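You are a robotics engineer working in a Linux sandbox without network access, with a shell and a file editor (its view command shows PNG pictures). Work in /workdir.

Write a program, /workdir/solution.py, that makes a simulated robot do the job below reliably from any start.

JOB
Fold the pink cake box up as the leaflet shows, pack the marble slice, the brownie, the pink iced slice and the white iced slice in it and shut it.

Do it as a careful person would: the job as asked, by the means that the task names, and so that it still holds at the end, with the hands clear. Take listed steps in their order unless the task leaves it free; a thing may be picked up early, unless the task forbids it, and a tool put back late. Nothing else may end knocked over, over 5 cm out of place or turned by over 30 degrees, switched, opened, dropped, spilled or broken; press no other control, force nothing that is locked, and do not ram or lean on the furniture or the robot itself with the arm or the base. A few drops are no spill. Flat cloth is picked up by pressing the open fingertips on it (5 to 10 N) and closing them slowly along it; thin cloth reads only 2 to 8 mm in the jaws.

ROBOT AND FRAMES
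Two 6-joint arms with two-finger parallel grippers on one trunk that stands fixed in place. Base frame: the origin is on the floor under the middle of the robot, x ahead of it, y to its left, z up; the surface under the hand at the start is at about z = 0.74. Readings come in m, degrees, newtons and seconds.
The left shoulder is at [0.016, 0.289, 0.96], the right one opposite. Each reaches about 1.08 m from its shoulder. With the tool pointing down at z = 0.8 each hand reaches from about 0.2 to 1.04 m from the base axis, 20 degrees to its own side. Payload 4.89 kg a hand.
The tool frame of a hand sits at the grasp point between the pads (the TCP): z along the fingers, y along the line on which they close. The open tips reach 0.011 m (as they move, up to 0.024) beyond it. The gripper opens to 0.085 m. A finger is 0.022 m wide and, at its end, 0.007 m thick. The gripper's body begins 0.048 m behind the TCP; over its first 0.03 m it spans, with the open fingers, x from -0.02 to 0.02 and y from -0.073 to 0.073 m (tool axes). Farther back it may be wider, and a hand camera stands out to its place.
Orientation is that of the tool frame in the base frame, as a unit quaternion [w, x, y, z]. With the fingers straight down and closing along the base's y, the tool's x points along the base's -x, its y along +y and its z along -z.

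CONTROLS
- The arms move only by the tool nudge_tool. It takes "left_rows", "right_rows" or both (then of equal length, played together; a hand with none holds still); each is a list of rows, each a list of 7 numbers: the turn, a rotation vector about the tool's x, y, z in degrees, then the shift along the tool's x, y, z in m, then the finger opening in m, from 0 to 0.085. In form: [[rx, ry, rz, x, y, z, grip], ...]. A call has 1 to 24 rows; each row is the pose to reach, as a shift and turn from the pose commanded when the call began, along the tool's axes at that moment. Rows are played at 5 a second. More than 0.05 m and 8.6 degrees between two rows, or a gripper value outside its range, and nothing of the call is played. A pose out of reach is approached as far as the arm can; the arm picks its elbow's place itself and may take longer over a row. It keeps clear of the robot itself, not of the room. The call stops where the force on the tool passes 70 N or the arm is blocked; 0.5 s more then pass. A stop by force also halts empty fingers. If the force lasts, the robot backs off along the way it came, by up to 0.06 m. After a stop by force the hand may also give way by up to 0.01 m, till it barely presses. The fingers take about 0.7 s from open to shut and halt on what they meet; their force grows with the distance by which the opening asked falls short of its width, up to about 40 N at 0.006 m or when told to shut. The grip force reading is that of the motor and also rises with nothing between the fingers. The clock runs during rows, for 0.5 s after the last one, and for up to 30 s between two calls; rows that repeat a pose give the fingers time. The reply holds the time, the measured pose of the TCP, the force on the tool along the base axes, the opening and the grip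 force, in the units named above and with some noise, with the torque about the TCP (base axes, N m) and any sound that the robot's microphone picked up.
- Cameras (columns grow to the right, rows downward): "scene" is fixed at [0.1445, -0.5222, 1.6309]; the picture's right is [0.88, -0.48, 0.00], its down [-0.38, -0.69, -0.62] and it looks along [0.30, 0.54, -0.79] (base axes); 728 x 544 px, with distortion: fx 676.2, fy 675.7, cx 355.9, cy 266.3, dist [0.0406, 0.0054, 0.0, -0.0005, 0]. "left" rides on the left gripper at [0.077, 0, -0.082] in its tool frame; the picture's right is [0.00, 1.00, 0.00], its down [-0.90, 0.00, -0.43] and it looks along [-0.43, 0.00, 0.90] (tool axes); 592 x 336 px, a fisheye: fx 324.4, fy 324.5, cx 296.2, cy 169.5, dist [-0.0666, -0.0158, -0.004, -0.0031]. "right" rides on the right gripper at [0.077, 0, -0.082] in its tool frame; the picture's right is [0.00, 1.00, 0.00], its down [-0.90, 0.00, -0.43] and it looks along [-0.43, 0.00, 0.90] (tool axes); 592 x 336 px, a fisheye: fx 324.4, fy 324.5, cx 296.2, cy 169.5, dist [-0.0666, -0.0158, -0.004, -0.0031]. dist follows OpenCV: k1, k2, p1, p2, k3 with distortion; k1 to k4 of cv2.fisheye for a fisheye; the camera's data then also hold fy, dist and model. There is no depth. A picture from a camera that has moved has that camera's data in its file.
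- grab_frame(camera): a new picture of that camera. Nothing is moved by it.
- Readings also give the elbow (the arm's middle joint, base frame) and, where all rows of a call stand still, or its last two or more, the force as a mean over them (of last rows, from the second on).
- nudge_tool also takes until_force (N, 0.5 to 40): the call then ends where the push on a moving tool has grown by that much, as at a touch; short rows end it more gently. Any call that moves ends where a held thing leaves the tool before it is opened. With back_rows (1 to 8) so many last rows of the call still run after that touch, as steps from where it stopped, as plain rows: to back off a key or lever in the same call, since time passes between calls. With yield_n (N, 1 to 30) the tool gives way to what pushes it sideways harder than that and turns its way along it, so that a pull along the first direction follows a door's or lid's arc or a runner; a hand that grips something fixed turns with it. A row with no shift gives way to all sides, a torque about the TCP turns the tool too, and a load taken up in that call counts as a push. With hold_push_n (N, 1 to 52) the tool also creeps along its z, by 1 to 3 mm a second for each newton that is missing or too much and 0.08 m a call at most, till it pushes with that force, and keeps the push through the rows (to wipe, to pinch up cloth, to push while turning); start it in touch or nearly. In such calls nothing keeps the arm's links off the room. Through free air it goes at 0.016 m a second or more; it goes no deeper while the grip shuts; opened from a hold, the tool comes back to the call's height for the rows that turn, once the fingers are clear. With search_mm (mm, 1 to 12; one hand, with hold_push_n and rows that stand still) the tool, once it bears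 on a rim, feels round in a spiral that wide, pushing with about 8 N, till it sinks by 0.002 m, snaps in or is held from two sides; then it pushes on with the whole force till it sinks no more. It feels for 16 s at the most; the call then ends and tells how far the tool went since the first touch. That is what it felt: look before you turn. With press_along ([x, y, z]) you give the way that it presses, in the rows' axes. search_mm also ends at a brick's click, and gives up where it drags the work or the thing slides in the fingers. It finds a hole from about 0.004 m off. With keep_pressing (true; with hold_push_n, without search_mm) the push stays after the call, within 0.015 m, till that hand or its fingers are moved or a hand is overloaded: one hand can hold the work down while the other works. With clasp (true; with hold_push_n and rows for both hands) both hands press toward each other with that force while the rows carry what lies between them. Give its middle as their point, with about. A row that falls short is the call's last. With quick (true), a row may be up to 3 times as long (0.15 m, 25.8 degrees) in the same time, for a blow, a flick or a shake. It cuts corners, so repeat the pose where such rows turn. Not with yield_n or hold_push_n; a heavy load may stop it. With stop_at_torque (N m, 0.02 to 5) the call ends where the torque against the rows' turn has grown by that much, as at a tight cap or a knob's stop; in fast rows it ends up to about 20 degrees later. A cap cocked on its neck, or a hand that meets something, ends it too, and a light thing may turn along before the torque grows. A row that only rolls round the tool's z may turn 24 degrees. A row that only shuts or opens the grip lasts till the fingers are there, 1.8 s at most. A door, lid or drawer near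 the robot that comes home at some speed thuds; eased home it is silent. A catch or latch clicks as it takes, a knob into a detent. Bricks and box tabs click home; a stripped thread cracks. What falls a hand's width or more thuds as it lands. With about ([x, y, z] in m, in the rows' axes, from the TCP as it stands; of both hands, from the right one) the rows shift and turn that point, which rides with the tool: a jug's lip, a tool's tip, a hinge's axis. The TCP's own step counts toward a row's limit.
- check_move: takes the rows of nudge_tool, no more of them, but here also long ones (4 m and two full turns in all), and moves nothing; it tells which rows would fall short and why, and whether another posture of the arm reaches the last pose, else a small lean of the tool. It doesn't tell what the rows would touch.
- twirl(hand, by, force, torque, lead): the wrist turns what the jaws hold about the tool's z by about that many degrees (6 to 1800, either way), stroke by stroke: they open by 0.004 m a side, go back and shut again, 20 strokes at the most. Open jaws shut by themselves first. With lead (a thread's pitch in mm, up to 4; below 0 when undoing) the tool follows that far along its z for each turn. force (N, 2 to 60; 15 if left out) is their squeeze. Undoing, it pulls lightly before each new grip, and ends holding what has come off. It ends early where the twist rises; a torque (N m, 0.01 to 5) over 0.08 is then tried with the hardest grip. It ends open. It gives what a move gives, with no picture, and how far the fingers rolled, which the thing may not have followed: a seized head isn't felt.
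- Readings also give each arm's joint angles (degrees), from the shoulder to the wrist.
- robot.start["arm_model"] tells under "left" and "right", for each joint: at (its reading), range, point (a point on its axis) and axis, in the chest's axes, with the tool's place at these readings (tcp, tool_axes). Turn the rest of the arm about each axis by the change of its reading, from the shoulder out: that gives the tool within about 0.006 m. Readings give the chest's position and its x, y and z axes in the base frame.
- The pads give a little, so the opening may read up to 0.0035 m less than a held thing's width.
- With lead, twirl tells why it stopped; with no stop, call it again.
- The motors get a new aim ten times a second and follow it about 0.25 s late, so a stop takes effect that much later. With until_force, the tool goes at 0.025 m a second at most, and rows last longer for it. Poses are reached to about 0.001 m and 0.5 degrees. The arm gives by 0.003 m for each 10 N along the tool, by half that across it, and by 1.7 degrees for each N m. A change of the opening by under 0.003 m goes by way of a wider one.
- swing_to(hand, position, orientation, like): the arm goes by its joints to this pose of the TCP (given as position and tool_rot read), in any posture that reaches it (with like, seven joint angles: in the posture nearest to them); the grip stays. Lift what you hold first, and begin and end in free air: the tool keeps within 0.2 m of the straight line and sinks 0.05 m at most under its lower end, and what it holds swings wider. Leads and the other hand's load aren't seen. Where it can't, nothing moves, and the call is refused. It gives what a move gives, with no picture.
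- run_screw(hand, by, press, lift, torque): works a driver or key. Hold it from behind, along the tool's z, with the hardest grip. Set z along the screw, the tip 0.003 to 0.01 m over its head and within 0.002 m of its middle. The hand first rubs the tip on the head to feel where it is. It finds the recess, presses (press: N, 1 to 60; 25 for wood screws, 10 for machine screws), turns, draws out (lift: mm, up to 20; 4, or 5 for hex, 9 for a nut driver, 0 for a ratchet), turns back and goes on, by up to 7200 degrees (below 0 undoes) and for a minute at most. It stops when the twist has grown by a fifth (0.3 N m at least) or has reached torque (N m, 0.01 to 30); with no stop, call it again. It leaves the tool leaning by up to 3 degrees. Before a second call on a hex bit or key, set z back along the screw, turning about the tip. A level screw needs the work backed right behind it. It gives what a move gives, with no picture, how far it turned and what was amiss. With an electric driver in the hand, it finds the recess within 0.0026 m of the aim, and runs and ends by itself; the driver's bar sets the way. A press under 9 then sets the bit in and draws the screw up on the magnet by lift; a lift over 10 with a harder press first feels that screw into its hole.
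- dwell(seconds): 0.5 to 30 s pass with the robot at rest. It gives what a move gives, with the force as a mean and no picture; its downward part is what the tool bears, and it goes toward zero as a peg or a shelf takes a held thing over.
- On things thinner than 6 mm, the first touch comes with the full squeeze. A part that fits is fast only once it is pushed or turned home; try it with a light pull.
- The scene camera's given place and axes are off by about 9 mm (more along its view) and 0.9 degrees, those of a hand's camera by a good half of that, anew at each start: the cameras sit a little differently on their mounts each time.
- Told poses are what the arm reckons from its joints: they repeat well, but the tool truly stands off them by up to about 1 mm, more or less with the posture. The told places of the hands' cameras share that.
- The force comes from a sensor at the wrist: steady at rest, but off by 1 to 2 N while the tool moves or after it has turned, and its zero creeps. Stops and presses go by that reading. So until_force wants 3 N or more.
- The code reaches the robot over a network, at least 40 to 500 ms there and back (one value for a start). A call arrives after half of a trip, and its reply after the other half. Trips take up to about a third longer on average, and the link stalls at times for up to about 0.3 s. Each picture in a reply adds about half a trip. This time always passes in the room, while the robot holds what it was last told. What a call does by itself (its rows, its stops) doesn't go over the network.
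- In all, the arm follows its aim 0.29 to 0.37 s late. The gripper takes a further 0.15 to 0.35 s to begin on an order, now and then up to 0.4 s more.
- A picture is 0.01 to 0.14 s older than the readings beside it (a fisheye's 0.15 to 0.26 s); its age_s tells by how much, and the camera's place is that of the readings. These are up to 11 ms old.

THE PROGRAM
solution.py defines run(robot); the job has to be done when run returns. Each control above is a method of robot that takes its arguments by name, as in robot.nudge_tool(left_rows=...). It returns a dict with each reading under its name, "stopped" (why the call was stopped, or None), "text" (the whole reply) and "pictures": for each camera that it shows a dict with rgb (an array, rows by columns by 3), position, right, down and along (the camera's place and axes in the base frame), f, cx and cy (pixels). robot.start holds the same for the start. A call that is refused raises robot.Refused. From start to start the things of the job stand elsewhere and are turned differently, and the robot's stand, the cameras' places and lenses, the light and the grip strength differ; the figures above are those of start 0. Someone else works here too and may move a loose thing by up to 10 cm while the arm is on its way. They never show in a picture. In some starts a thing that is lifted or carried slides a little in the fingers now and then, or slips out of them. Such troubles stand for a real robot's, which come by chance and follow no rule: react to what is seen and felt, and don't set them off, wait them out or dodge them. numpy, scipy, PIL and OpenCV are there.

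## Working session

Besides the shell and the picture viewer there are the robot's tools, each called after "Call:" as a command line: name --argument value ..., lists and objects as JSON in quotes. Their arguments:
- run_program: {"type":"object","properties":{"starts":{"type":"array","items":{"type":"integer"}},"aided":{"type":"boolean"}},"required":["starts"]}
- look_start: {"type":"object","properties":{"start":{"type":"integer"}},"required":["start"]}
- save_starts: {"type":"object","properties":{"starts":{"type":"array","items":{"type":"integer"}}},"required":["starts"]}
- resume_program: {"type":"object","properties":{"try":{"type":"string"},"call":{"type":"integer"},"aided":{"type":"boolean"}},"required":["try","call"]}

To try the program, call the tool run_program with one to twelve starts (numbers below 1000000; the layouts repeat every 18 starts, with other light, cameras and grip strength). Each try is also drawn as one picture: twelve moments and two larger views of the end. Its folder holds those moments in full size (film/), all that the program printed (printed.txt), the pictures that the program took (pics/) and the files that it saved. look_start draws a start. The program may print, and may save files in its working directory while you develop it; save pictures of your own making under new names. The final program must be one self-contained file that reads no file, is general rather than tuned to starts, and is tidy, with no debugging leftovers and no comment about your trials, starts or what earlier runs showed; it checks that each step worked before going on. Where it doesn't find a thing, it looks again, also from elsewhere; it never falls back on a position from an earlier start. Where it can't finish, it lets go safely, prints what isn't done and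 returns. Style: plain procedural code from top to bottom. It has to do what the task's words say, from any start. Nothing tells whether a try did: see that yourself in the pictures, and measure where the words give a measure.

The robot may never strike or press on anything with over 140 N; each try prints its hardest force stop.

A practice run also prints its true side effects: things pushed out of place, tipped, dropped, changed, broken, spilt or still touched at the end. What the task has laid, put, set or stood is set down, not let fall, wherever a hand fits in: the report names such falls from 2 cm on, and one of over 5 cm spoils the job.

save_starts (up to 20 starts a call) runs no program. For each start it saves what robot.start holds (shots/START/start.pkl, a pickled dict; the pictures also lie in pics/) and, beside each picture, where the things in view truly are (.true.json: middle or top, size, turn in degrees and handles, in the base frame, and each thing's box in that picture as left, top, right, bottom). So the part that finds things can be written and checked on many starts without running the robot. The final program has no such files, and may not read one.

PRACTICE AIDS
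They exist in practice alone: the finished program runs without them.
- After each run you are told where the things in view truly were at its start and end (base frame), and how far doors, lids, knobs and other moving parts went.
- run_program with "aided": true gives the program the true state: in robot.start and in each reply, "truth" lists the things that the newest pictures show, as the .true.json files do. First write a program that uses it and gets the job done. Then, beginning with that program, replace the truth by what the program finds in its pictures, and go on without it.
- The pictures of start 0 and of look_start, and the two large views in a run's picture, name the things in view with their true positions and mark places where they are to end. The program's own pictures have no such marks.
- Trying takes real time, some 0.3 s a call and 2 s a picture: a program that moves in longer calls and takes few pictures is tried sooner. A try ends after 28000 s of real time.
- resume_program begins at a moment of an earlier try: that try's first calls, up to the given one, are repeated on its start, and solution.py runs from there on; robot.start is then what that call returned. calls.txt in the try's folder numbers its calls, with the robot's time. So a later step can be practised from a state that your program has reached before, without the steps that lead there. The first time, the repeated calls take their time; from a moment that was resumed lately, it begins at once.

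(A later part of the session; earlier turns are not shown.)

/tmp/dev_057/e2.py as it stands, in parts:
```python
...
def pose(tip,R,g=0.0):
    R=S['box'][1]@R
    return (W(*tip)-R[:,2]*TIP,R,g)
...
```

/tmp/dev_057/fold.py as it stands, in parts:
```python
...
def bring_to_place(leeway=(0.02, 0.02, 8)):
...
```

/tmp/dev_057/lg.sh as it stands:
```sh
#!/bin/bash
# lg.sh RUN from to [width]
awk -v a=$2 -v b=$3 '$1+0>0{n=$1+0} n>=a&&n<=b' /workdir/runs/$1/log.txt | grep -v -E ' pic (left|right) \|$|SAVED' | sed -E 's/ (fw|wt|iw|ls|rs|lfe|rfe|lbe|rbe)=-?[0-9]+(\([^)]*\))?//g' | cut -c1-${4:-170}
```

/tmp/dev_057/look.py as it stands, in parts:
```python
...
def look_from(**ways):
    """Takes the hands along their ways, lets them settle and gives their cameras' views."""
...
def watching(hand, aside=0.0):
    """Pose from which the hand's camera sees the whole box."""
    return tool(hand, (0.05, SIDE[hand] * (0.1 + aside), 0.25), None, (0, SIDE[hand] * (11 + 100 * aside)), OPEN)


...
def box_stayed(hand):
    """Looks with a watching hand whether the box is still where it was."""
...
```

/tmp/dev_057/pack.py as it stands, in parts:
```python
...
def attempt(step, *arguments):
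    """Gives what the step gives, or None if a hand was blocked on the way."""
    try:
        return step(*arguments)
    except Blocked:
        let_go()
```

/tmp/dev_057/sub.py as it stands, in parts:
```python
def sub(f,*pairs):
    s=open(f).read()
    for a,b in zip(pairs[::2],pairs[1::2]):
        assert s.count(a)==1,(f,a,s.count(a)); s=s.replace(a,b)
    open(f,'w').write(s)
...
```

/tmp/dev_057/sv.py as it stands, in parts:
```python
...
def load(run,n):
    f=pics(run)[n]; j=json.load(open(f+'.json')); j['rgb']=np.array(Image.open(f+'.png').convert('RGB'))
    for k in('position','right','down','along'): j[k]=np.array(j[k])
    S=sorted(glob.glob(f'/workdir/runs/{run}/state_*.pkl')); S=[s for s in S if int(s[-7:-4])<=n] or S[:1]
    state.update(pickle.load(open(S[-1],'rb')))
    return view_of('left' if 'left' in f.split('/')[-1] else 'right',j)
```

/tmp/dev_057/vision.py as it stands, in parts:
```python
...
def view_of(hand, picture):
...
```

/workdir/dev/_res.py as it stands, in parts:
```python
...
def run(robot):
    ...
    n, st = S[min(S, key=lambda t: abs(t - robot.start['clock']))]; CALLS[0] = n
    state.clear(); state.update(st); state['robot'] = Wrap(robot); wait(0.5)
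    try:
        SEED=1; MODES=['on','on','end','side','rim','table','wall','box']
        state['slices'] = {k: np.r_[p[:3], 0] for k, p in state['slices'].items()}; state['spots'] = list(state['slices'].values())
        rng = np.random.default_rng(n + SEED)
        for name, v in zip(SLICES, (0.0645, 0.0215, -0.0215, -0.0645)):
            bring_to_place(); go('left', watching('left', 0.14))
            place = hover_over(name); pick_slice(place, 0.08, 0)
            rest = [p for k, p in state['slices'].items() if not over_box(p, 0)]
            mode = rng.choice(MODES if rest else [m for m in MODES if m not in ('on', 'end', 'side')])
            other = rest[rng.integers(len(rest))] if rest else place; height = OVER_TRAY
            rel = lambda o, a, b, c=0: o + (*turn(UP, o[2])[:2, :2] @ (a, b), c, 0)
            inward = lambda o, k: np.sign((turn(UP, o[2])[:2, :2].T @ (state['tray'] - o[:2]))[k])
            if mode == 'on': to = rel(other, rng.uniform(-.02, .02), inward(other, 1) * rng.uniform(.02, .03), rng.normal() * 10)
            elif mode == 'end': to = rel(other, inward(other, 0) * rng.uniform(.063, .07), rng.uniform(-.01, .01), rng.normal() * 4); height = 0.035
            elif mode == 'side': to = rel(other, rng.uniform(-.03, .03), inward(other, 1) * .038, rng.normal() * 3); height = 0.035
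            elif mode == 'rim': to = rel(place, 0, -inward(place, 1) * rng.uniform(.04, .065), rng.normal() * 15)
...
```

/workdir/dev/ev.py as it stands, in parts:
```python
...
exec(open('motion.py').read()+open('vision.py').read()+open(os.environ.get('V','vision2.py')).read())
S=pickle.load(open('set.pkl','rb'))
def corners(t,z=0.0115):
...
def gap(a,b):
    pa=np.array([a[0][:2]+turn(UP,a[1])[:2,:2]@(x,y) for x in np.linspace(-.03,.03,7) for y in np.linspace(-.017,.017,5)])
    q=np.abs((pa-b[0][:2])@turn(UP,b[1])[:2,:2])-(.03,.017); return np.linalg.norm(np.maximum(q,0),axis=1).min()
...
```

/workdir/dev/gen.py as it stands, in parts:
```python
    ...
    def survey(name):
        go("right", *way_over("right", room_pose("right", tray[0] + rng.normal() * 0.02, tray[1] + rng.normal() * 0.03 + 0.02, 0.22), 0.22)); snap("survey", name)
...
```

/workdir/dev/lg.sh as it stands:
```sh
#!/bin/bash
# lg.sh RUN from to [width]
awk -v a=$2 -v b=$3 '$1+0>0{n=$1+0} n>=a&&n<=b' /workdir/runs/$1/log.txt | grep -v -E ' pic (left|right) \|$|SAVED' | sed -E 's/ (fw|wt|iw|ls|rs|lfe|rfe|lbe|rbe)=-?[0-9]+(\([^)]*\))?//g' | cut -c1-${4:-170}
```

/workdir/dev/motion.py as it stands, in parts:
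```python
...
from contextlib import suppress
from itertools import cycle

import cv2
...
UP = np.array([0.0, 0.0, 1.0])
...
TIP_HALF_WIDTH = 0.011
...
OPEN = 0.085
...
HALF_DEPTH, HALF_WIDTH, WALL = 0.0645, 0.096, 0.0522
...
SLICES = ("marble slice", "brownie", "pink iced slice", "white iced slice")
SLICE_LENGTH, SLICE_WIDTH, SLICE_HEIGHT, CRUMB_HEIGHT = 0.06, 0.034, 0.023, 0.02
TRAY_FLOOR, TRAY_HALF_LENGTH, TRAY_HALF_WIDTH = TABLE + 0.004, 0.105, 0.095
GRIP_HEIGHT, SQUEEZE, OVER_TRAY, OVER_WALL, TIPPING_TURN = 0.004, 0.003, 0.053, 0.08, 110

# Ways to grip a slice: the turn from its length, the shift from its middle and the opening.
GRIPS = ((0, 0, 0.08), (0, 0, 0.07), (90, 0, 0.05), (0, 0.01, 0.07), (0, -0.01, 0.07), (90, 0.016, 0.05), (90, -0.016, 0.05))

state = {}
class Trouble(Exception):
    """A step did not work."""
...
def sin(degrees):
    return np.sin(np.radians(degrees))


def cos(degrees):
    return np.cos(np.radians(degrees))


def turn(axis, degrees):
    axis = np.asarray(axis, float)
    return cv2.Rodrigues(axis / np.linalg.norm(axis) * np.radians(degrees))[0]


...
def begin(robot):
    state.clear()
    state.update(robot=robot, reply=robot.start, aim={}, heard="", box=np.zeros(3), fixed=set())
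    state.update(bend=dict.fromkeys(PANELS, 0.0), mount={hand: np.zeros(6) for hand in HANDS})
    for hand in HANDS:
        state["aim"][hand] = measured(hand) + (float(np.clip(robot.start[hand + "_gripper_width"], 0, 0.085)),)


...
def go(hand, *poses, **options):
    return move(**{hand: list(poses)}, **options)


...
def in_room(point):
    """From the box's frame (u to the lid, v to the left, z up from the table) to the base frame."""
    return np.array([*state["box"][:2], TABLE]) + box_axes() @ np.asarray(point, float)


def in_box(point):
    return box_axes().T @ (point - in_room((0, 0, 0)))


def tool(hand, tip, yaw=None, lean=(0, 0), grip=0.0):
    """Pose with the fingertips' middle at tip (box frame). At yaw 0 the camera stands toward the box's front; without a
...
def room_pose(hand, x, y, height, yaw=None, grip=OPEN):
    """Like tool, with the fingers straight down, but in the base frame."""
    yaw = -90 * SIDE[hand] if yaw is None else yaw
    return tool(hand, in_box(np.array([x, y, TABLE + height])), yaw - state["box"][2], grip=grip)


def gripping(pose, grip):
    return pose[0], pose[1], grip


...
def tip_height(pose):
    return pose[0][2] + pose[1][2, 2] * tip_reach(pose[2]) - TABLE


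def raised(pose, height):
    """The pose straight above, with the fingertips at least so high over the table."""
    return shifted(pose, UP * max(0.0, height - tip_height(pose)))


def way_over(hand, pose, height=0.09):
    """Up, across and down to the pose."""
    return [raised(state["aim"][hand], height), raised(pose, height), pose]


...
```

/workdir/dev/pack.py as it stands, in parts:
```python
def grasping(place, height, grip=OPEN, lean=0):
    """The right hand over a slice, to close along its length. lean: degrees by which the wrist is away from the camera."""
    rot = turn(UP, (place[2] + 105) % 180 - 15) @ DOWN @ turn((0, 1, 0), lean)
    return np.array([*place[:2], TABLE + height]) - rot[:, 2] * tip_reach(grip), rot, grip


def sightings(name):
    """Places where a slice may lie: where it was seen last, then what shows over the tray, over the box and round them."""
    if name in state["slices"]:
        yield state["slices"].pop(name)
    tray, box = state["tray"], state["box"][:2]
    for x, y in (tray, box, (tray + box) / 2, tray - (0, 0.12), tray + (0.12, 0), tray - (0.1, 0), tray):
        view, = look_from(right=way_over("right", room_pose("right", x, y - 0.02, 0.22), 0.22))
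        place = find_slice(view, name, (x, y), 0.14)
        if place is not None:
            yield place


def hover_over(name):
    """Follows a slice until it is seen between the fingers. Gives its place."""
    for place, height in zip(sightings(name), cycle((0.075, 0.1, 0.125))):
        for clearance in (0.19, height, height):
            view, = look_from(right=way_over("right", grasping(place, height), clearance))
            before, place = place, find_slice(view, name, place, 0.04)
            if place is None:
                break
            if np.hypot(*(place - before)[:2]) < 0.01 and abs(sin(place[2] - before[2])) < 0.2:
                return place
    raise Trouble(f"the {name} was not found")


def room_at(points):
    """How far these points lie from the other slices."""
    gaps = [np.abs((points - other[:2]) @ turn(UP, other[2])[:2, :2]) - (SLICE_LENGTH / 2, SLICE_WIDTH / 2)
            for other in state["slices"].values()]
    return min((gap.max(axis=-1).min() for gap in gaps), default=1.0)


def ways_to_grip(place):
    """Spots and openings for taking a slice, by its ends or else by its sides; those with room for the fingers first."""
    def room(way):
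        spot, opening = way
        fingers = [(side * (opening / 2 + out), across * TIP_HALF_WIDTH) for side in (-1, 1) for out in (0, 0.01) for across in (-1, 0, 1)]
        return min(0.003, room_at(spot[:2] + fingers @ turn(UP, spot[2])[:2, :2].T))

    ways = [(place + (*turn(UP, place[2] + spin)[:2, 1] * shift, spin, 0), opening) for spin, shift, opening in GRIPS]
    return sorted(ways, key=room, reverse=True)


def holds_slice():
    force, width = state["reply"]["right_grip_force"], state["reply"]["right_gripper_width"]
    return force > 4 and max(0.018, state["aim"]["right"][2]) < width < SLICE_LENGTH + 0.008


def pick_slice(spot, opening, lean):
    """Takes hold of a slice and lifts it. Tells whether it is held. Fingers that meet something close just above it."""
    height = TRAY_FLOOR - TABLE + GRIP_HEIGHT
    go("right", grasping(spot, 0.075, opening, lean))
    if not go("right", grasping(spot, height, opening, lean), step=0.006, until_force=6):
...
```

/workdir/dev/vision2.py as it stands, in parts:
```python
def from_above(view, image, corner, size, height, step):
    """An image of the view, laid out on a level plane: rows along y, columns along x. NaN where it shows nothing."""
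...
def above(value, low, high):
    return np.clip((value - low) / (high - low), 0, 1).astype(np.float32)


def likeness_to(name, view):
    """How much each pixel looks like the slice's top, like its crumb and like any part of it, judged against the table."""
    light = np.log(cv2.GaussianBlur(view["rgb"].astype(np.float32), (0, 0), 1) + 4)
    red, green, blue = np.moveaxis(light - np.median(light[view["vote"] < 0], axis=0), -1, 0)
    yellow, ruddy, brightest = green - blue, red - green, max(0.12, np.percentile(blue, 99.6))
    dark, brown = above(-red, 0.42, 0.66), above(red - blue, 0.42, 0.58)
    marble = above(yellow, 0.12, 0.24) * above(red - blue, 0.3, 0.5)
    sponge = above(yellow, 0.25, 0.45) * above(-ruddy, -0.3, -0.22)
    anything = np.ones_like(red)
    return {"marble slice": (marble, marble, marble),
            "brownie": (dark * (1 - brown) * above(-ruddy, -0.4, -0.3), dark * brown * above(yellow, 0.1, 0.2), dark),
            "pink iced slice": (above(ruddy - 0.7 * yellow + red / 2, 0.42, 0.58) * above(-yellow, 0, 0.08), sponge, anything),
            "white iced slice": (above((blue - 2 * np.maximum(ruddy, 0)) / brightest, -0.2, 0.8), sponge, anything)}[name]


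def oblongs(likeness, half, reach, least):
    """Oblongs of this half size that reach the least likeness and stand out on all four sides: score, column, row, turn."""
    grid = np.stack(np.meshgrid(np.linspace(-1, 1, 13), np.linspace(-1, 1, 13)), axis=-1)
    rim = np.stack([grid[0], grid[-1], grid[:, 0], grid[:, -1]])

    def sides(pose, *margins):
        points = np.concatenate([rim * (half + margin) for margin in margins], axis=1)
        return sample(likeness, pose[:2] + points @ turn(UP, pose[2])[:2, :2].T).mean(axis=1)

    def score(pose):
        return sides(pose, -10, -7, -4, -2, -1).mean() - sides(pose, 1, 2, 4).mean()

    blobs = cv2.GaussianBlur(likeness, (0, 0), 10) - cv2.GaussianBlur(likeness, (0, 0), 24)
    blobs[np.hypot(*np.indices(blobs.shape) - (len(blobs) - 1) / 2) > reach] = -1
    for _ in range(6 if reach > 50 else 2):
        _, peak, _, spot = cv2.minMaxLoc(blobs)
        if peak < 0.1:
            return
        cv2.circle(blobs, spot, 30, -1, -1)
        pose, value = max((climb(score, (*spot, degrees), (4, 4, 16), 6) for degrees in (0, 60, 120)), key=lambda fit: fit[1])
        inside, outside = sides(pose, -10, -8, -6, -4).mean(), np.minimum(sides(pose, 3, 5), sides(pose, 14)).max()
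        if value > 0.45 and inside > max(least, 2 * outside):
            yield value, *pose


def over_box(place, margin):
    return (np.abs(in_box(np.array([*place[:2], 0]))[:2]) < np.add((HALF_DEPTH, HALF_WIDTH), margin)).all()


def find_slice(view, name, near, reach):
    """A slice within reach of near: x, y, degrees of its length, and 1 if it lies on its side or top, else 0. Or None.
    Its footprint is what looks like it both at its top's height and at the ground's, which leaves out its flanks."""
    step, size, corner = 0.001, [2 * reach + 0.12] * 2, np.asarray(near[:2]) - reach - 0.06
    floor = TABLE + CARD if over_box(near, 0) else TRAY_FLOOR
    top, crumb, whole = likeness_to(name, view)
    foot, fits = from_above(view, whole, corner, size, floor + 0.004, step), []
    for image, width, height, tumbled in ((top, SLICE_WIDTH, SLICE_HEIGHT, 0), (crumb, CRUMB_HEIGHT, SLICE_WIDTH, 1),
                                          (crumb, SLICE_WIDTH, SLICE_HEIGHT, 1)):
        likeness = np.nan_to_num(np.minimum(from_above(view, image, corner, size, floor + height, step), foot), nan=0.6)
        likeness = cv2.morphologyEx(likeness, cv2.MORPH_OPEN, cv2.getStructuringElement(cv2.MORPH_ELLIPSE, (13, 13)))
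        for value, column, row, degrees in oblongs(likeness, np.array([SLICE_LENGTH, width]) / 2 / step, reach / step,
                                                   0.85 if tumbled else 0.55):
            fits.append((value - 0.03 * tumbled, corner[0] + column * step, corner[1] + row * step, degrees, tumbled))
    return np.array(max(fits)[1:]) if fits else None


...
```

Call:
resume_program --try "057_start29" --call 213 --aided true

```text
start 29: the program ran to its end; ended at 939 s after 335 calls; force stops 1, the hardest at 70 N; side effects: bx tray was pushed out of place; picture: runs/066_start29/film.png
truly, at the start (base frame, m): pink cake box middle [0.389, 0.154, 0.741], turned -95.0 degrees; marble slice middle [0.345, -0.174, 0.755], turned -33.0 degrees; pink cake box inside top [0.391, 0.154, 0.742], turned -95.0 degrees; brownie middle [0.416, -0.219, 0.755], turned -33.0 degrees; pink iced slice middle [0.469, -0.135, 0.755], turned -33.0 degrees; white iced slice middle [0.399, -0.089, 0.755], turned -33.0 degrees; pink cake box left lid wing middle [0.58, 0.248, 0.741], turned to 0.0 degrees (shut 90.0, open 0.0); pink cake box lid middle [0.566, 0.137, 0.741], turned to 0.0 degrees (shut 90.0, open 0.0); pink cake box lid flap middle [0.649, 0.129, 0.741], turned to -0.0 degrees (shut 90.0, open 0.0); pink cake box back wall middle [0.48, 0.145, 0.741], turned to -0.0 degrees (shut 90.0, open 0.0); pink cake box left back ear middle [0.491, 0.266, 0.741], turned to 0.0 degrees (shut 90.0, open 0.0); box leaflet middle [0.868, 0.215, 0.873], turned -91.0 degrees; pink cake box right lid wing middle [0.559, 0.025, 0.741], turned to 0.0 degrees (shut 90.0, open 0.0); pink cake box left side middle [0.401, 0.275, 0.741], turned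 to -0.0 degrees (shut 90.0, open 0.0); pink cake box right back ear middle [0.467, 0.024, 0.741], turned to 0.0 degrees (shut 90.0, open 0.0); pink cake box right side middle [0.378, 0.032, 0.741], turned to -0.0 degrees (shut 90.0, open 0.0)
truly, at the end (base frame, m): pink cake box middle [0.437, -0.165, 0.747], turned -147.0 degrees; marble slice middle [0.506, -0.128, 0.755], turned 33.0 degrees; pink cake box inside top [0.437, -0.166, 0.748], turned -147.0 degrees; brownie middle [0.479, -0.148, 0.757], turned -147.0 degrees; pink iced slice middle [0.414, -0.224, 0.762], turned 20.0 degrees; white iced slice middle [0.318, -0.265, 0.755], turned -49.0 degrees; pink cake box right back ear middle [0.418, -0.258, 0.776], turned to 78.5 degrees (shut 90.0, open 0.0); pink cake box right side middle [0.358, -0.216, 0.779], turned to 90.8 degrees (shut 90.0, open 0.0); pink cake box back wall middle [0.487, -0.24, 0.747], turned to 1.7 degrees (shut 90.0, open 0.0); pink cake box wall top middle [0.405, -0.111, 0.799], turned to 84.6 degrees (shut 90.0, open 0.0); pink cake box inner wall middle [0.405, -0.114, 0.774], turned to 94.6 degrees (shut 90.0, open 0.0); pink cake box left back ear middle [0.53, -0.179, 0.768], turned to 86.5 degrees (shut 90.0, open 0.0); pink cake box front wall middle [0.402, -0.11, 0.773], turned to 89.5 degrees (shut 90.0, open 0.0); pink cake box left side middle [0.518, -0.111, 0.767], turned to 90.3 degrees (shut 90.0, open 0.0); pink cake box right lid wing middle [0.462, -0.365, 0.774], turned to 93.9 degrees (shut 90.0, open 0.0); pink cake box lid middle [0.535, -0.313, 0.749], turned to -1.4 degrees (shut 90.0, open 0.0)
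truly, parts that move: pink cake box left lid wing turns from 90 (shut) to 0 (open) degrees: 0 at the start, -0.1 to 159.9 on the way, 93.7 at the end; pink cake box lid turns from 90 (shut) to 0 (open) degrees: 0 at the start, -1.7 to 11 on the way, -1.4 at the end; pink cake box lid flap turns from 90 (shut) to 0 (open) degrees: -0 at the start, -0.1 to 124.5 on the way, 69.8 at the end; pink cake box back wall turns from 90 (shut) to 0 (open) degrees: -0 at the start, -2.4 to 39.6 on the way, 1.7 at the end; pink cake box left back ear turns from 90 (shut) to 0 (open) degrees: 0 at the start, -8.7 to 155.6 on the way, 86.5 at the end; pink cake box right lid wing turns from 90 (shut) to 0 (open) degrees: 0 at the start, 0 to 160.8 on the way, 93.9 at the end; pink cake box left side turns from 90 (shut) to 0 (open) degrees: -0 at the start, -0 to 142 on the way, 90.3 at the end; pink cake box right back ear turns from 90 (shut) to 0 (open) degrees: 0 at the start, -8.5 to 155.3 on the way, 78.5 at the end
Not done: the pink iced slice is not in the box
```

Call:
resume_program --try "057_start34" --call 219 --aided true

```text
start 34: the program ran to its end; ended at 682 s after 188 calls; force stops 0; side effects: none; picture: runs/067_start34/film.png
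truly, at the start (base frame, m): pink cake box middle [0.357, 0.141, 0.741], turned -58.0 degrees; marble slice middle [0.343, -0.175, 0.755], turned -115.0 degrees; pink cake box inside top [0.358, 0.142, 0.742], turned -58.0 degrees; brownie middle [0.307, -0.251, 0.755], turned -115.0 degrees; pink iced slice middle [0.397, -0.294, 0.755], turned -115.0 degrees; white iced slice middle [0.433, -0.218, 0.755], turned -115.0 degrees; pink cake box right lid wing middle [0.57, 0.141, 0.741], turned to 0.0 degrees (shut 90.0, open 0.0); pink cake box right back ear middle [0.497, 0.085, 0.741], turned to 0.0 degrees (shut 90.0, open 0.0); pink cake box lid middle [0.508, 0.234, 0.741], turned to -0.0 degrees (shut 90.0, open 0.0); cake finger tray middle [0.37, -0.234, 0.745], turned -115.0 degrees; pink cake box back wall middle [0.434, 0.189, 0.741], turned to -0.0 degrees (shut 90.0, open 0.0); pink cake box right side middle [0.42, 0.037, 0.741], turned to -0.0 degrees (shut 90.0, open 0.0); pink cake box lid flap middle [0.579, 0.278, 0.741], turned to -0.0 degrees (shut 90.0, open 0.0); box leaflet middle [0.851, 0.223, 0.873], turned -92.0 degrees; pink cake box left lid wing middle [0.452, 0.332, 0.741], turned to 0.0 degrees (shut 90.0, open 0.0); pink cake box right front ear middle [0.342, -0.01, 0.741], turned to -0.0 degrees (shut 90.0, open 0.0)
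truly, at the end (base frame, m): pink cake box middle [0.423, 0.14, 0.741], turned -90.0 degrees; marble slice middle [0.426, 0.203, 0.753], turned -90.0 degrees; pink cake box inside top [0.424, 0.14, 0.742], turned -90.0 degrees; brownie middle [0.302, -0.259, 0.761], turned -114.0 degrees; pink iced slice middle [0.39, -0.29, 0.755], turned -127.0 degrees; white iced slice middle [0.439, -0.211, 0.755], turned -122.0 degrees; cake finger tray middle [0.378, -0.226, 0.745], turned -122.0 degrees; pink cake box left lid wing middle [0.57, 0.23, 0.826], turned to 94.5 degrees (shut 90.0, open 0.0); pink cake box left side middle [0.423, 0.236, 0.767], turned to 89.1 degrees (shut 90.0, open 0.0); pink cake box left back ear middle [0.486, 0.208, 0.767], turned to 87.6 degrees (shut 90.0, open 0.0); pink cake box left front ear middle [0.361, 0.207, 0.767], turned to 89.6 degrees (shut 90.0, open 0.0); pink cake box lid flap middle [0.622, 0.139, 0.866], turned to 68.8 degrees (shut 90.0, open 0.0); pink cake box lid middle [0.579, 0.14, 0.808], turned to 0.2 degrees (shut 90.0, open 0.0); pink cake box right side middle [0.423, 0.043, 0.767], turned to 89.1 degrees (shut 90.0, open 0.0); pink cake box wall top middle [0.36, 0.14, 0.793], turned to 86.7 degrees (shut 90.0, open 0.0); pink cake box right front ear middle [0.36, 0.073, 0.767], turned to 89.6 degrees (shut 90.0, open 0.0)
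truly, parts that move: pink cake box right lid wing turns from 90 (shut) to 0 (open) degrees: 0 at the start, 0 to 160.7 on the way, 94.2 at the end; pink cake box right back ear turns from 90 (shut) to 0 (open) degrees: 0 at the start, -7 to 156 on the way, 88.4 at the end; pink cake box lid turns from 90 (shut) to 0 (open) degrees: -0 at the start, -0.4 to 10.9 on the way, 0.2 at the end; pink cake box back wall turns from 90 (shut) to 0 (open) degrees: -0 at the start, -2.4 to 37.6 on the way, 36.2 at the end; pink cake box right side turns from 90 (shut) to 0 (open) degrees: -0 at the start, -0 to 141.1 on the way, 89.1 at the end; pink cake box lid flap turns from 90 (shut) to 0 (open) degrees: -0 at the start, -0.1 to 123.1 on the way, 68.8 at the end; pink cake box left lid wing turns from 90 (shut) to 0 (open) degrees: 0 at the start, 0 to 161.2 on the way, 94.5 at the end; pink cake box right front ear turns from 90 (shut) to 0 (open) degrees: -0 at the start, -7 to 148.3 on the way, 89.6 at the end
Not done: the brownie is not in the box
```

```bash
cd /workdir/dev; ./pk.sh $(ls ../runs | grep -E '^06[5-7]_')
```

```text
== 065_start30 Not done: the marble slice was not found
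 224h0(t0 z15 e1) P79
 m wall: 235s- 238s- 244h- 247s- 250s- 253s- 256s-
== 066_start29 Not done: the pink iced slice is not in the box
 218h0(t0 z15 e2) P80
 m on: 231h1(t90 z21 e2) P80 [233 pick_slice  the force on the tool z13.0] LAY 245h0(t180 z15 e2) 248h0(t180 z15 e2) P80 PLACE 263b0(t180 z13 e1) => [2.0,64.0,13.0] tilt 180 267h0(t0 z15 e2) P80
 b on: 280h- 283s- 286s- 289s- 292s- 298h1(t89 z21 e3) P80 [300 pick_slice  the force on the tool z13.6] LAY 312h1(t180 z15 e1) 315h1(t180 z15 e1) P80 LAY 329h1(t89 z21 e4) 332h1(t89 z21 e3) P80 [334 pick_slice  the force on the tool z11.2] LAY 346h0(t0 z15 e2) 349h0(t0 z15 e1) P80 [351 pick_slice  the force on the tool z11.0] PLACE 364b0(t0 z13 e2) => [3.0,21.0,13.0] tilt 0 368h0(t0 z15 e2) 371h0(t0 z15 e2) P80 [373 pick_slice  the force on the tool z10.9]
 p wall: 382s- 388h1(t89 z19 e2) P80 [390 pick_slice the force on the tool  z40.7] 395h1(t89 z19 e1) P70 [397 pick_slice  the force on the tool z32.6] LAY 409h1(t180 z13 e2) 412h1(t180 z13 e2) P80 LAY 426h1(t177 z22 e5) P80 [428 pick_slice  the force on the tool z14.0] LAY 440h1(t177 z22 e4) P80 [442 pick_slice  the force on the tool z14.8] LAY 454h1(t177 z22 e4) P80 [456 pick_slice  the force on the tool z14.6] LAY 468h1(t177 z22 e4) P80 [470 pick_slice  the force on the tool z15.1] LAY 482h1(t177 z22 e4) P80 [484 pick_slice  the force on the tool z15.2] LAY 496h1(t176 z22 e4) P80 [498 pick_slice  the force on the tool z15.2] LAY 510h1(t176 z22 e4) P80 [512 pick_slice  the force on the tool z15.5] LAY 524h1(t176 z23 e4) P80 [526 pick_slice  the force on the tool z15.6] LAY 538h1(t177 z22 e5) P80 [540 pick_slice  the force on the tool z15.1] LAY
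== 067_start34 Not done: the brownie is not in the box
 224h0(t0 z15 e1) P80
 m wall: 235s- 238s- 244h1(t90 z17 e3) P80 LAY 258h0(t0 z15 e1) 261h0(t0 z15 e1) P80 PLACE 276b0(t0 z13 e1) => [4.0,64.0,13.0] tilt 0 280h0(t0 z15 e1) P80
 b on: 293h1(t138 z24 e4) P80 LAY 307h1(t89 z21 e3) 310h1(t89 z21 e2) P80 317h1(t89 z21 e2) P70 324h1(t89 z21 e2) P50 LAY 339h1(t89 z21 e1) P80 346h1(t89 z21 e1) P70 353h1(t89 z21 e1) P50 [355 pick_slice  the force on the tool z9.0] LAY 368h1(t89 z21 e1) P80 375h1(t89 z21 e1) P70 382h1(t89 z21 e1) P50 [384 pick_slice  the force on the tool z9.5] LAY 397h1(t89 z21 e1) P80 404h1(t89 z21 e2) P70
```

```bash
cd /workdir/dev; ./lg.sh 065_start30 229 247 150 | grep -v MATCH; echo; ./lg.sh 066_start29 388 404 190 | grep -v MATCH; echo; ./lg.sh 067_start34 310 314 190 | grep -v MATCH; ls ../runs/065_start30/pics | tail -8 | tr '\n' ' '
```

```text
229  t416 R[2.6,-134.3,80.9] g59.9/6N HELD[0,-1,13] | ms=[4,-134,87]/-0/t0
230  t417 R[2.8,-101.7,80.3] g59.9/7N HELD[1,-1,13] | ms=[3,-102,86]/-0/t0
231  t419 R[2.9,-101.6,84.9] g75.5 | ms=[12,-122,11]/6/t0 box=[1,0,1]/-0/t0
DROP marble slice wall
232 pack t420 L[49.7,240.2,250.3] g85.1 |
233 hover_over/sightings t423 R[12.5,-372.0,220.4] g85.1 |
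234 hover_over/sightings t424 |
   SLICE marble slice 0.14 None err 
236 hover_over/sightings t427 R[-0.9,-20.0,219.7] g85.1 |
237 hover_over/sightings t428 |
   SLICE marble slice 0.14 None err 
239 hover_over/sightings t431 R[6.0,-195.4,220.4] g85.1 |
240 hover_over/sightings t432 |
   SLICE marble slice 0.14 [0.43,0.018,5.0,0.0] err [0.8,-0.0,0.0]
242 pack/hover_over t434 R[12.4,-121.2,75.2] g85.1 | ms=[-21,-133,11]/6/t0
243 pack/hover_over t436 | ms=[-81,-151,11]/5/t0
   SLICE marble slice 0.04 None err 
245 hover_over/sightings t439 R[13.1,-491.5,220.1] g85.1 |
246 hover_over/sightings t440 |
   SLICE marble slice 0.14 None err 

   SLICE pink iced slice 0.04 [0.435,0.1,1.5,1.0] err [-0.7,-1.4,2.5]
389 pack/pick_slice t679 R[2.9,-80.9,74.7] g80.4 |
390 pack/pick_slice t681 STOP(row 8 : the force on the tool changed by as much a) R[3.3,-80.2,40.7] g80.4 | brownie=[3,20,13]/1/t0 ms=[1,63,13]/1/t180 box=[1,-3,1]/1/t0 pis=[3,-81,19]/1/t89
391 pack/pick_slice t683 R[3.0,-80.6,79.9] g80.4 |
392 pack t684 L[49.9,240.0,250.4] g84.8 |
393 pack/hover_over t686 R[2.0,-81.4,74.9] g85.2 |
394 pack/hover_over t687 |
   SLICE pink iced slice 0.04 [0.434,0.099,-1.0,1.0] err [-0.6,-0.4,0.0]
396 pack/pick_slice t689 R[2.2,-82.6,75.0] g70.3 |
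397 pack/pick_slice t692 STOP(row 10 : the force on the tool changed by as much ) R[2.3,-82.2,32.6] g70.3 | brownie=[3,19,13]/1/t0 ms=[2,62,13]/1/t180 box=[1,-4,1]/1/t0 pis=[3,-82,19]/1/t89
398 pack/pick_slice t693 R[1.9,-81.8,35.2] g60.0/8N HELD[4,0,35] | pis=[2,-81,19]/1/t89
399 pack/pick_slice t695 R[1.8,-82.0,80.5] g60.0/8N HELD[3,0,34] | lid=-0 pis=[2,-81,65]/-2/t89
400 pack/lay_on_tray t697 R[-6.8,-404.1,80.1] g60.0/8N HELD[2,0,34] | brownie=[38,-312,14]/-44/t0 ms=[72,-278,14]/-41/t180 box=[14,-331,1]/-41/t0 bw=36 pis=[-9,-405,65]/-70/t96 wis=[-94,-438
401 pack/lay_on_tray t700 R[-6.5,-403.7,80.7] g60.0/8N HELD[1,-1,34] | brownie=[34,-318,13]/-45/t0 ms=[69,-284,13]/-42/t180 box=[11,-335,1]/-42/t0 pis=[-18,-409,73]/-68/t151 wis=[-100,-442,1
402 lay_on_tray/set_down t701 R[-4.5,-403.8,56.3] g61.6/12N Fr[1,-1,47] HELD[2,0,33] | brownie=[28,-324,14]/-45/t1 ms=[63,-291,14]/-42/t179 box=[5,-342,2]/-41/t1 bw=2 pis=[-16,-409,50]/-65/t
403 lay_on_tray/set_down t702 STOP(row 2 : the force on the tool changed by as much a) R[-3.6,-404.0,57.3] g60.0/8N Fr[1,1,6] HELD[2,-1,33] | brownie=[28,-325,15]/-45/t1 ms=[63,-291,15]/-42/
404 lay_on_tray/set_down t704 R[-2.7,-403.4,58.4] g65.5 | brownie=[28,-325,13]/-45/t0 ms=[63,-291,13]/-42/t180 box=[5,-342,1]/-41/t0 bw=3 pis=[-9,-404,13]/-58/t180

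   SLICE brownie 0.04 [0.316,-0.254,112.0,1.0] err [1.6,0.5,3.0]
311 pack/pick_slice t542 R[-106.1,-393.5,74.7] g80.1 |
312 pack/pick_slice t543 R[-106.3,-393.2,72.9] g80.1 |
313 pack/pick_slice t544 R[-106.3,-393.2,72.9] g80.1 |
314 pack t544 L[49.9,240.0,250.1] g85.1 |
287_right.json 287_right.png 290_right.json 290_right.png 294_right.json 294_right.png 297_right.json 297_right.png 
```

```bash
cd /workdir/dev; cat > chk.py <<'E'
"""chk.py RUN name call...: shows pictures and likeness maps of a run."""
import sys,re,glob,pickle
from sv import load
import sv,numpy as np,cv2
exec(open('motion.py').read()+open('vision.py').read()+open('vision2.py').read())
run,name=sys.argv[1],[n for n in SLICES if n[0]==sys.argv[2]][0]
print(open('sv.py').read()[:900])
E
cat sv.py | head -30; ls ../runs/066_start29/pics | head -20 | tr '\n' ' '; grep -n "280\|283" ../runs/066_start29/calls.txt | head -5; ./lg.sh 066_start29 276 298 120 | grep -v "MATCH\|t[0-9]* |$"
```

```text
"""offline slice vision on a run's pictures"""
import json,pickle,glob,numpy as np,cv2
from PIL import Image
from pic import pics
exec(open('motion.py').read()+open('vision.py').read()+open('vision2.py').read())
def load(run,n):
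    f=pics(run)[n]; j=json.load(open(f+'.json')); j['rgb']=np.array(Image.open(f+'.png').convert('RGB'))
    for k in('position','right','down','along'): j[k]=np.array(j[k])
    S=sorted(glob.glob(f'/workdir/runs/{run}/state_*.pkl')); S=[s for s in S if int(s[-7:-4])<=n] or S[:1]
    state.update(pickle.load(open(S[-1],'rb')))
    return view_of('left' if 'left' in f.split('/')[-1] else 'right',j)
253_right.json 253_right.png 258_right.json 258_right.png 269_right.json 269_right.png 272_right.json 272_right.png 287_right.json 287_right.png 290_right.json 290_right.png 296_left.json 296_left.png 299_left.json 299_left.png 306_right.json 306_right.png 310_right.json 310_right.png 280:280 506.5 s grab_frame
283:283 511.1 s grab_frame
   SLICE brownie 0.14 [0.45,-0.111,57.5,1.0] err [0.4,-3.8,0.5]
278 pack/hover_over t505 R[23.7,-290.9,74.5] g85.2 |
   SLICE brownie 0.04 None err 
281 hover_over/sightings t510 R[0.6,-20.2,219.8] g85.2 |
   SLICE brownie 0.14 None err 
284 hover_over/sightings t514 R[-7.7,-189.5,219.3] g85.2 |
   SLICE brownie 0.14 None err 
287 hover_over/sightings t518 R[-12.9,-478.1,218.9] g85.2 |
   SLICE brownie 0.14 None err 
290 hover_over/sightings t522 R[103.9,-354.7,219.4] g85.2 |
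   SLICE brownie 0.14 None err 
293 hover_over/sightings t527 R[-116.0,-361.8,219.8] g85.2 |
   SLICE brownie 0.14 [0.449,-0.111,57.0,1.0] err [-1.0,-3.7,0.0]
296 pack/hover_over t531 R[22.9,-290.7,99.6] g85.2 |
   SLICE brownie 0.04 [0.45,-0.11,56.5,1.0] err [-0.5,-2.9,-0.5]
```

```bash
cd /workdir/dev; cat pic.py | head -12; cat > chk.py <<'E'
"""chk.py RUN STATEFILE letter x y call...: shows rectified pictures and likeness maps of a run."""
import sys,glob,os
from sv import *
run,name=sys.argv[1],[n for n in SLICES if n[0]==sys.argv[3]][0]; c=np.array([float(sys.argv[4]),float(sys.argv[5])])
state.update(pickle.load(open(f'/workdir/runs/{sys.argv[2]}','rb')))
calls=[int(l.split()[0]) for l in open(f'/workdir/runs/{run}/calls.txt') if 'grab_frame' in l]
F=sorted(glob.glob(f'/workdir/runs/{run}/pics/*.png'),key=lambda f:int(os.path.basename(f).split('_')[0])); F=[f for f in F if not os.path.basename(f).startswith('000')]
P=dict(zip(calls[::-1],F[::-1])); ims=[]
for n in map(int,sys.argv[6:]):
    f=P[n][:-4]; j=json.load(open(f+'.json')); j['rgb']=np.array(Image.open(f+'.png').convert('RGB'))
    for k in('position','right','down','along'): j[k]=np.array(j[k])
    v=view_of('right',j); co=c-.1; K=likeness_to(name,v); A=lambda im,h:np.nan_to_num(from_above(v,im,co,(.2,.2),TRAY_FLOOR+h,.001))[:200,:200]
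    ims.append(np.vstack([np.uint8(A(v['rgb'].astype(np.float32),.023)),np.uint8(255*np.dstack([np.minimum(A(st,h),A(K[2],.004)) for st,h in((K[0],.023),(K[1],.034),(K[1],.023))]))]))
    print(n,f[-10:],find_slice(v,name,c,0.04))
cv2.imwrite('/tmp/m.png',np.hstack(ims)[...,::-1])
E
python3 chk.py 066_start29 057_start29/state_213.pkl b 0.45 -0.11 277 280 286 292 295 298
```

```text
import glob,re
def pics(run):
    """call number in log.txt -> picture path without extension"""
    F=sorted(glob.glob(f'/workdir/runs/{run}/pics/*.png')); F=[f for f in F if not f.split('/')[-1].startswith('000')]
    L=[int(l.split()[0]) for l in open(f'/workdir/runs/{run}/log.txt') if re.search(r' pic (left|right)',l)]
    assert len(F)>=len(L),(len(F),len(L))
    return {n:f[:-4] for n,f in zip(L,F)}
277 /321_right [ 0.45025  -0.111125 57.5       1.      ]
280 /324_right None
286 /331_right None
292 /337_right None
295 /340_right [ 0.449125 -0.11075  56.        1.      ]
298 /343_right [ 0.449375 -0.11     57.        1.      ]
```

View /tmp/m.png

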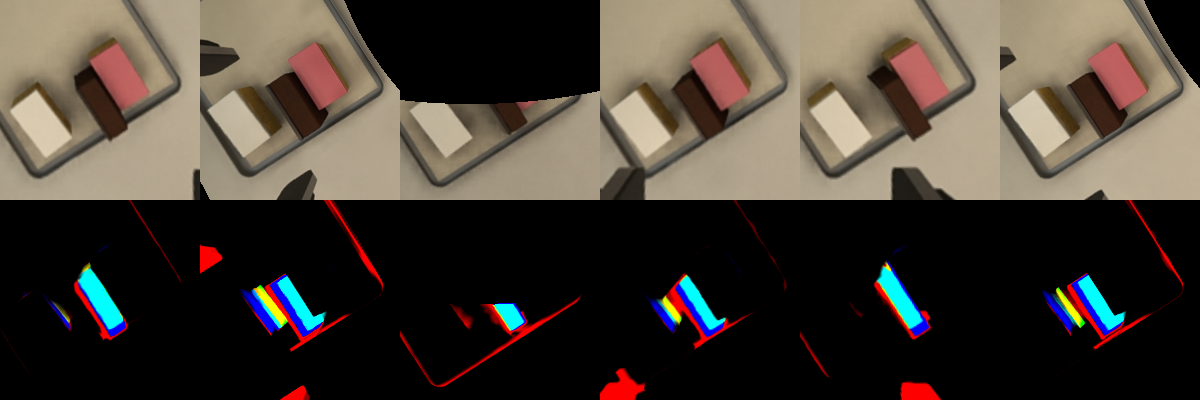

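```bash
cd /workdir/dev; python3 - <<'E'
from sub import *
s=open('vision2.py').read(); a=s.index('    dark, brown = '); b=s.index('def oblongs')
s=s[:a]+'''    dark = above(-red, 0.42, 0.66)
    fudge = dark * above(blue - red, -0.58, -0.42) * above(-ruddy, -0.4, -0.3)
    cocoa = dark * above(ruddy, 0.24, 0.34) * above(yellow, 0.1, 0.2)
    marble = above(yellow, 0.12, 0.24) * above(red - blue, 0.3, 0.5)
    sponge = above(yellow, 0.25, 0.45) * above(-ruddy, -0.3, -0.22)
    pink = above(ruddy - 0.7 * yellow + red / 2, 0.42, 0.58) * above(-yellow, 0, 0.08)
    white = above((blue - 2 * np.maximum(ruddy, 0)) / brightest, -0.2, 0.8)
    cake, anything = np.max([marble, pink, above(white, 0.7, 0.9)], axis=0), np.ones_like(red)
    return dict(zip(SLICES, ((marble, marble, cake), (fudge, cocoa, np.maximum(cake, dark)),
                             (pink, sponge, anything), (white, sponge, anything))))[name]


'''+s[b:]
s=s.replace("like its crumb and like any part of it, judged against the table.","like its crumb and like what may show at its foot.")
s=s.replace("top, crumb, whole = likeness_to","top, crumb, foot = likeness_to").replace("from_above(view, whole,","from_above(view, foot,")
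open('vision2.py','w').write(s)
sub('motion.py','GRIP_HEIGHT, SQUEEZE, OVER_TRAY, OVER_WALL, TIPPING_TURN = 0.004, 0.003, 0.053, 0.08, 110','''GRIP_HEIGHT, SQUEEZE, OVER_TRAY, OVER_WALL = 0.008, 0.003, 0.045, 0.072
TIPPING_LEAN, TIPPING_TURN = 63, 110''','(0, 0.01, 0.07), (0, -0.01, 0.07)','(0, 0.012, 0.07), (0, -0.012, 0.07)')
s=open('pack.py').read(); a=s.index('def sightings'); b=s.index('def hover_over')
s=s[:a]+'''def sightings(name):
    """Places where a slice may lie: where it was seen last, then what shows round there, the tray and the box."""
    tray, box = state["tray"], state["box"][:2]
    between = np.array([box[0], box[1] - 0.14])
    for spot in (tray, between, box, tray - (0, 0.12), tray + (0.12, 0), tray - (0.1, 0), between + (0.12, 0), tray, between):
        if name in state["slices"]:
            yield (last := state["slices"].pop(name))
            if (place := survey(name, last)) is not None:
                yield place
        if (place := survey(name, spot)) is not None:
            state["slices"][name] = place


'''+s[b:]
open('pack.py','w').write(s)
E
python3 chk.py 066_start29 057_start29/state_213.pkl b 0.45 -0.11 277 280 292 295 298
```

```text
277 /321_right [ 0.45025 -0.111   57.5      1.     ]
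280 /324_right None
292 /337_right None
295 /340_right [ 0.449125 -0.11075  56.        1.      ]
298 /343_right [ 0.450125 -0.109125 56.5       1.      ]
```

View /tmp/m.png

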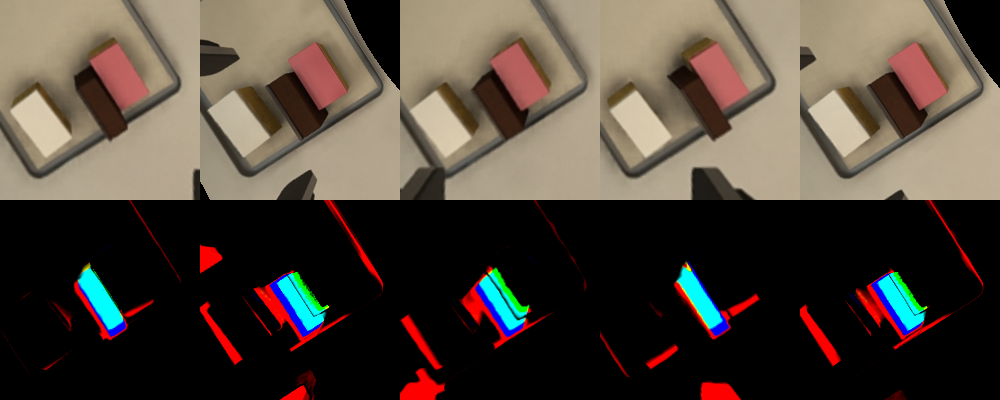

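```bash
cd /workdir/dev; python3 - <<'E'
from sub import *
sub('vision2.py','''    foot, fits = from_above(view, foot, corner, size, floor + 0.004, step), []
''','''    foot, fits = from_above(view, cv2.morphologyEx(foot, cv2.MORPH_CLOSE, np.ones((7, 7))), corner, size, floor + 0.004, step), []
''')
s=open('pack.py').read()
s=s[:s.index('def sightings')]+'''def hover_over(name):
    """Follows a slice until it is seen between the fingers, and gives its place. If it is not where it was seen last,
    looks round there, then over the tray, the box and the table about them."""
    tray, box, place = state["tray"], state["box"][:2], state["slices"].pop(name, None)
    spots = [tray, box - (0, 0.14), box, tray - (0, 0.12), tray + (0.12, 0), tray - (0.1, 0), box + (0.12, -0.14), tray] * 2
    for height in (0.075, 0.1, 0.125) * 4:
        for clearance in (0.19, height, height):
            if place is None:
                break
            view, = look_from(right=way_over("right", grasping(place, height), clearance))
            before, place = place, find_slice(view, name, place, 0.04)
            if place is None:
                spots.insert(0, before[:2])
            elif np.hypot(*(place - before)[:2]) < 0.01 and abs(sin(place[2] - before[2])) < 0.2:
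                return place
        x, y = spots.pop(0)
        view, = look_from(right=way_over("right", room_pose("right", x, y - 0.02, 0.22), 0.22))
        place = find_slice(view, name, (x, y), 0.14)
    raise Trouble(f"the {name} was not found")


def from_walls(point):
    """How far a point lies outside the box's walls; below 0 inside."""
    return (np.abs(in_box(np.array([*point[:2], 0]))[:2]) - (HALF_DEPTH, HALF_WIDTH)).max()


def from_slices(points):
    """How far these points stay from the other slices."""
    gaps = [np.abs((points - other[:2]) @ turn(UP, other[2])[:2, :2]) - (SLICE_LENGTH / 2, SLICE_WIDTH / 2)
            for other in state["slices"].values()]
    return min((gap.max(axis=-1).min() for gap in gaps), default=1.0)


def ways_to_grip(place):
    """Spots and openings for taking a slice, by its ends or else by its sides; those with room for the hand first."""
    def room(way):
        spot, opening = way

        def around(out, across):
            corners = [(side * (opening / 2 + out), edge * across) for side in (-1, 1) for edge in (-1, 0, 1)]
            return spot[:2] + corners @ turn(UP, spot[2])[:2, :2].T

        walls = [from_walls(point) for point in around(0.015, 0.021)]
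        return min(0.003, max(min(walls), -max(walls)), *(from_slices(around(out, TIP_HALF_WIDTH)) for out in (0, 0.01)))

    ways = [(place + (*turn(UP, place[2] + spin)[:2, 1] * shift, spin, 0), opening) for spin, shift, opening in GRIPS]
    return sorted(ways, key=room, reverse=True)


def holds_slice():
    force, width = state["reply"]["right_grip_force"], state["reply"]["right_gripper_width"]
    return force > 4 and max(0.018, state["aim"]["right"][2]) < width < SLICE_LENGTH + 0.008


def pick_slice(spot, opening):
    """Takes hold of a slice and lifts it. Tells whether it is held. Fingers that meet something close just above it;
    state["hang"] notes how far the slice may then reach below them."""
    state["hang"] = GRIP_HEIGHT
    go("right", grasping(spot, 0.075, opening))
    if not go("right", grasping(spot, GRIP_HEIGHT, opening), step=0.006, until_force=6):
        state["hang"] = tip_height(state["aim"]["right"]) + 0.002
    for size in (SLICE_LENGTH,) if opening > SLICE_LENGTH else (SLICE_WIDTH, SLICE_HEIGHT):
        if state["hang"] < 0.031 and not holds_slice():
            go("right", *[grasping(spot, state["hang"], size - SQUEEZE)] * 4)
    clear = OVER_WALL if from_walls(spot) < 0.05 else OVER_TRAY
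    go("right", raised(state["aim"]["right"], clear + state["hang"]), step=0.015)
    return holds_slice()


def set_down(pose):
    """Lowers the held slice toward the pose till it touches, and lets go. Tells whether it was held until then."""
    if holds_slice():
        go("right", raised(pose, 0.034 + state["hang"]), step=0.02)
    held = holds_slice()
    if held:
        go("right", pose, step=0.003, until_force=4)
        go("right", *[gripping(state["aim"]["right"], pose[2] + 0.008)] * 3)
    go("right", raised(state["aim"]["right"], 0.09), step=0.02)
    return held


def lay_on_tray(name, tumbled):
    """Lays the held slice on a clear spot of the tray. One that has tumbled and is held by its ends is set down with the
    hand leaning, so that it tips on to its next face."""
    grip, height = state["aim"]["right"][2], tip_height(state["aim"]["right"])
    spin, lean = (90, 0) if grip < SLICE_WIDTH else (0, TIPPING_LEAN * tumbled)
    under_hand = np.outer((0, 0.08), (sin(TIPPING_TURN), -cos(TIPPING_TURN))) * sin(lean)
    spot = max(state["spots"], key=lambda spot: from_slices(spot[:2] + under_hand)).copy()
    spot[2] = TIPPING_TURN if lean else spot[2]
    turned = spot + (0, 0, spin, 0)
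    go("right", grasping(turned, height, grip), grasping(turned, height, grip, lean))
    set_down(grasping(turned, 0, grip, lean))
    state["slices"][name] = spot


def place_slice(v):
    """Carries the slice over the wall while the left hand watches the box. Tells whether it was set down on the floor."""
    def over(height, across=v):
        return tool("right", (0.003, across, height), grip=SLICE_LENGTH - SQUEEZE)

    low, high = OVER_TRAY + state["hang"], OVER_WALL + state["hang"]
    for aside in (0.14, 0.2, 0.17, 0.14):
        if box_stayed("left"):
            if from_walls(state["aim"]["right"][0]) > 0.05:
                go("right", over(low, -0.15), over(high, -0.135))
            go("right", over(high), step=0.03)
            if box_stayed("left"):
                return set_down(over(0.001))
        look_from(left=[watching("left", aside)])
    raise Trouble("the box is out of sight")


def lies_in_box(name, v):
    """Looks whether the slice lies upright in its place on the box's floor."""
    view, = look_from(right=way_over("right", tool("right", (0.003, v + 0.03, 0.12), grip=OPEN)))
    place = find_slice(view, name, in_room((0.003, v, 0)), 0.03)
    if place is None:
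        return False
    state["slices"][name] = place
    return from_walls(place) < -0.02 and np.hypot(*place[:2] - in_room((0.003, v, 0))[:2]) < 0.015 and not place[3]


def pack(name, v):
    """A slice goes into the box only upright and held by the middle of its ends; else it is first laid on the tray."""
    misses = 0
    for _ in range(12):
        bring_to_place()
        go("left", watching("left", 0.14))
        place = hover_over(name)
        spot, opening = ways_to_grip(place)[misses % len(GRIPS)]
        if not attempt(pick_slice, spot, opening):
            misses, state["slices"][name] = misses + 1, place
            if misses > 3 and from_walls(place) < -0.008:
                return
        elif place[3] or not np.array_equal(spot, place):
            misses = 0
            attempt(lay_on_tray, name, place[3])
        elif attempt(place_slice, v) and lies_in_box(name, v):
            return
    raise Trouble(f"the {name} is not in the box")
'''
a=s.index('def from_walls'); b=s.index('def from_slices'); fw=s[a:b]; s=s[:a]+s[b:]
open('pack.py','w').write(s)
v=open('vision2.py').read(); v=v[:v.index('def over_box')]+fw+v[v.index('def find_slice'):]
open('vision2.py','w').write(v.replace('over_box(near, 0)','from_walls(near) < 0'))
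sub('motion.py','from itertools import cycle\n','','heard="", box','heard="", hang=GRIP_HEIGHT, box')
sub('ev.py',"S=pickle.load","over_box=lambda p,m:from_walls(p)<m\nS=pickle.load")
s=open('inj.txt').read().replace('not over_box(p, 0)','from_walls(p) > 0').replace('0.08, 0)','0.08)').replace('OVER_TRAY','0.053').replace('OVER_WALL','0.08')
open('inj.txt','w').write(s)
E
python3 chk.py 066_start29 057_start29/state_213.pkl b 0.45 -0.11 277 280 292 295 298; ./b.sh dbg.py; TUM=110 python3 mockrun.py 0 12 2>&1 | tail -4 | cut -c1-400; K=3 python3 ev.py
```

```text
277 /321_right [ 0.4505   -0.111125 58.        1.      ]
280 /324_right [ 0.451125 -0.109125 57.5       1.      ]
292 /337_right [ 0.4525 -0.1105 57.      1.    ]
295 /340_right [ 0.449125 -0.11075  56.        1.      ]
298 /343_right [ 0.450875 -0.10925  56.        1.      ]
0 t=665 calls=282 [0.42 0.14 0.  ]  [lay_on_tray/set_down: table -4 (rightknob)] 
12 t=662 calls=282 [0.42 0.14 0.  ]  [lay_on_tray/set_down: table -4 (rightknob)] 
marble free 10/0/0/0/1/0 | close 12/0/1/0/0/0 | box 19/1/1/0/0/0 | piled 11/0/0/0/5/0 | tumbled 22/4/2/0/1/0 | away 14/2/3/55/16/0
       rms [1.  1.6 0.9]
browni free 12/0/0/1/0/0 | close 8/0/0/0/0/0 | box 14/0/0/0/0/0 | piled 5/0/0/1/0/0 | tumbled 43/3/1/2/0/0 | away 17/4/0/69/0/0
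       rms [1.3 1.5 0.6]
pink i free 27/0/0/0/0/0 | close 4/0/0/0/0/0 | box 8/0/0/0/0/0 | piled 5/0/0/4/0/0 | tumbled 36/1/1/2/1/0 | away 12/2/0/71/4/2
       rms [0.9 1.2 0.6]
white  free 28/0/0/0/0/0 | close 10/0/0/0/1/0 | box 5/0/0/0/0/0 | piled 15/0/0/1/1/0 | tumbled 14/3/0/0/7/0 | away 19/5/0/66/4/1
       rms [1.2 1.2 0.7]
84 s
```

```bash
cd /workdir/dev; grep -n "knob" mock.py | cut -c1-420
```

```text
36:    C['knob']=(T(-0.043,0,-0.095),T(-0.043,0,-0.118),0.018)
```

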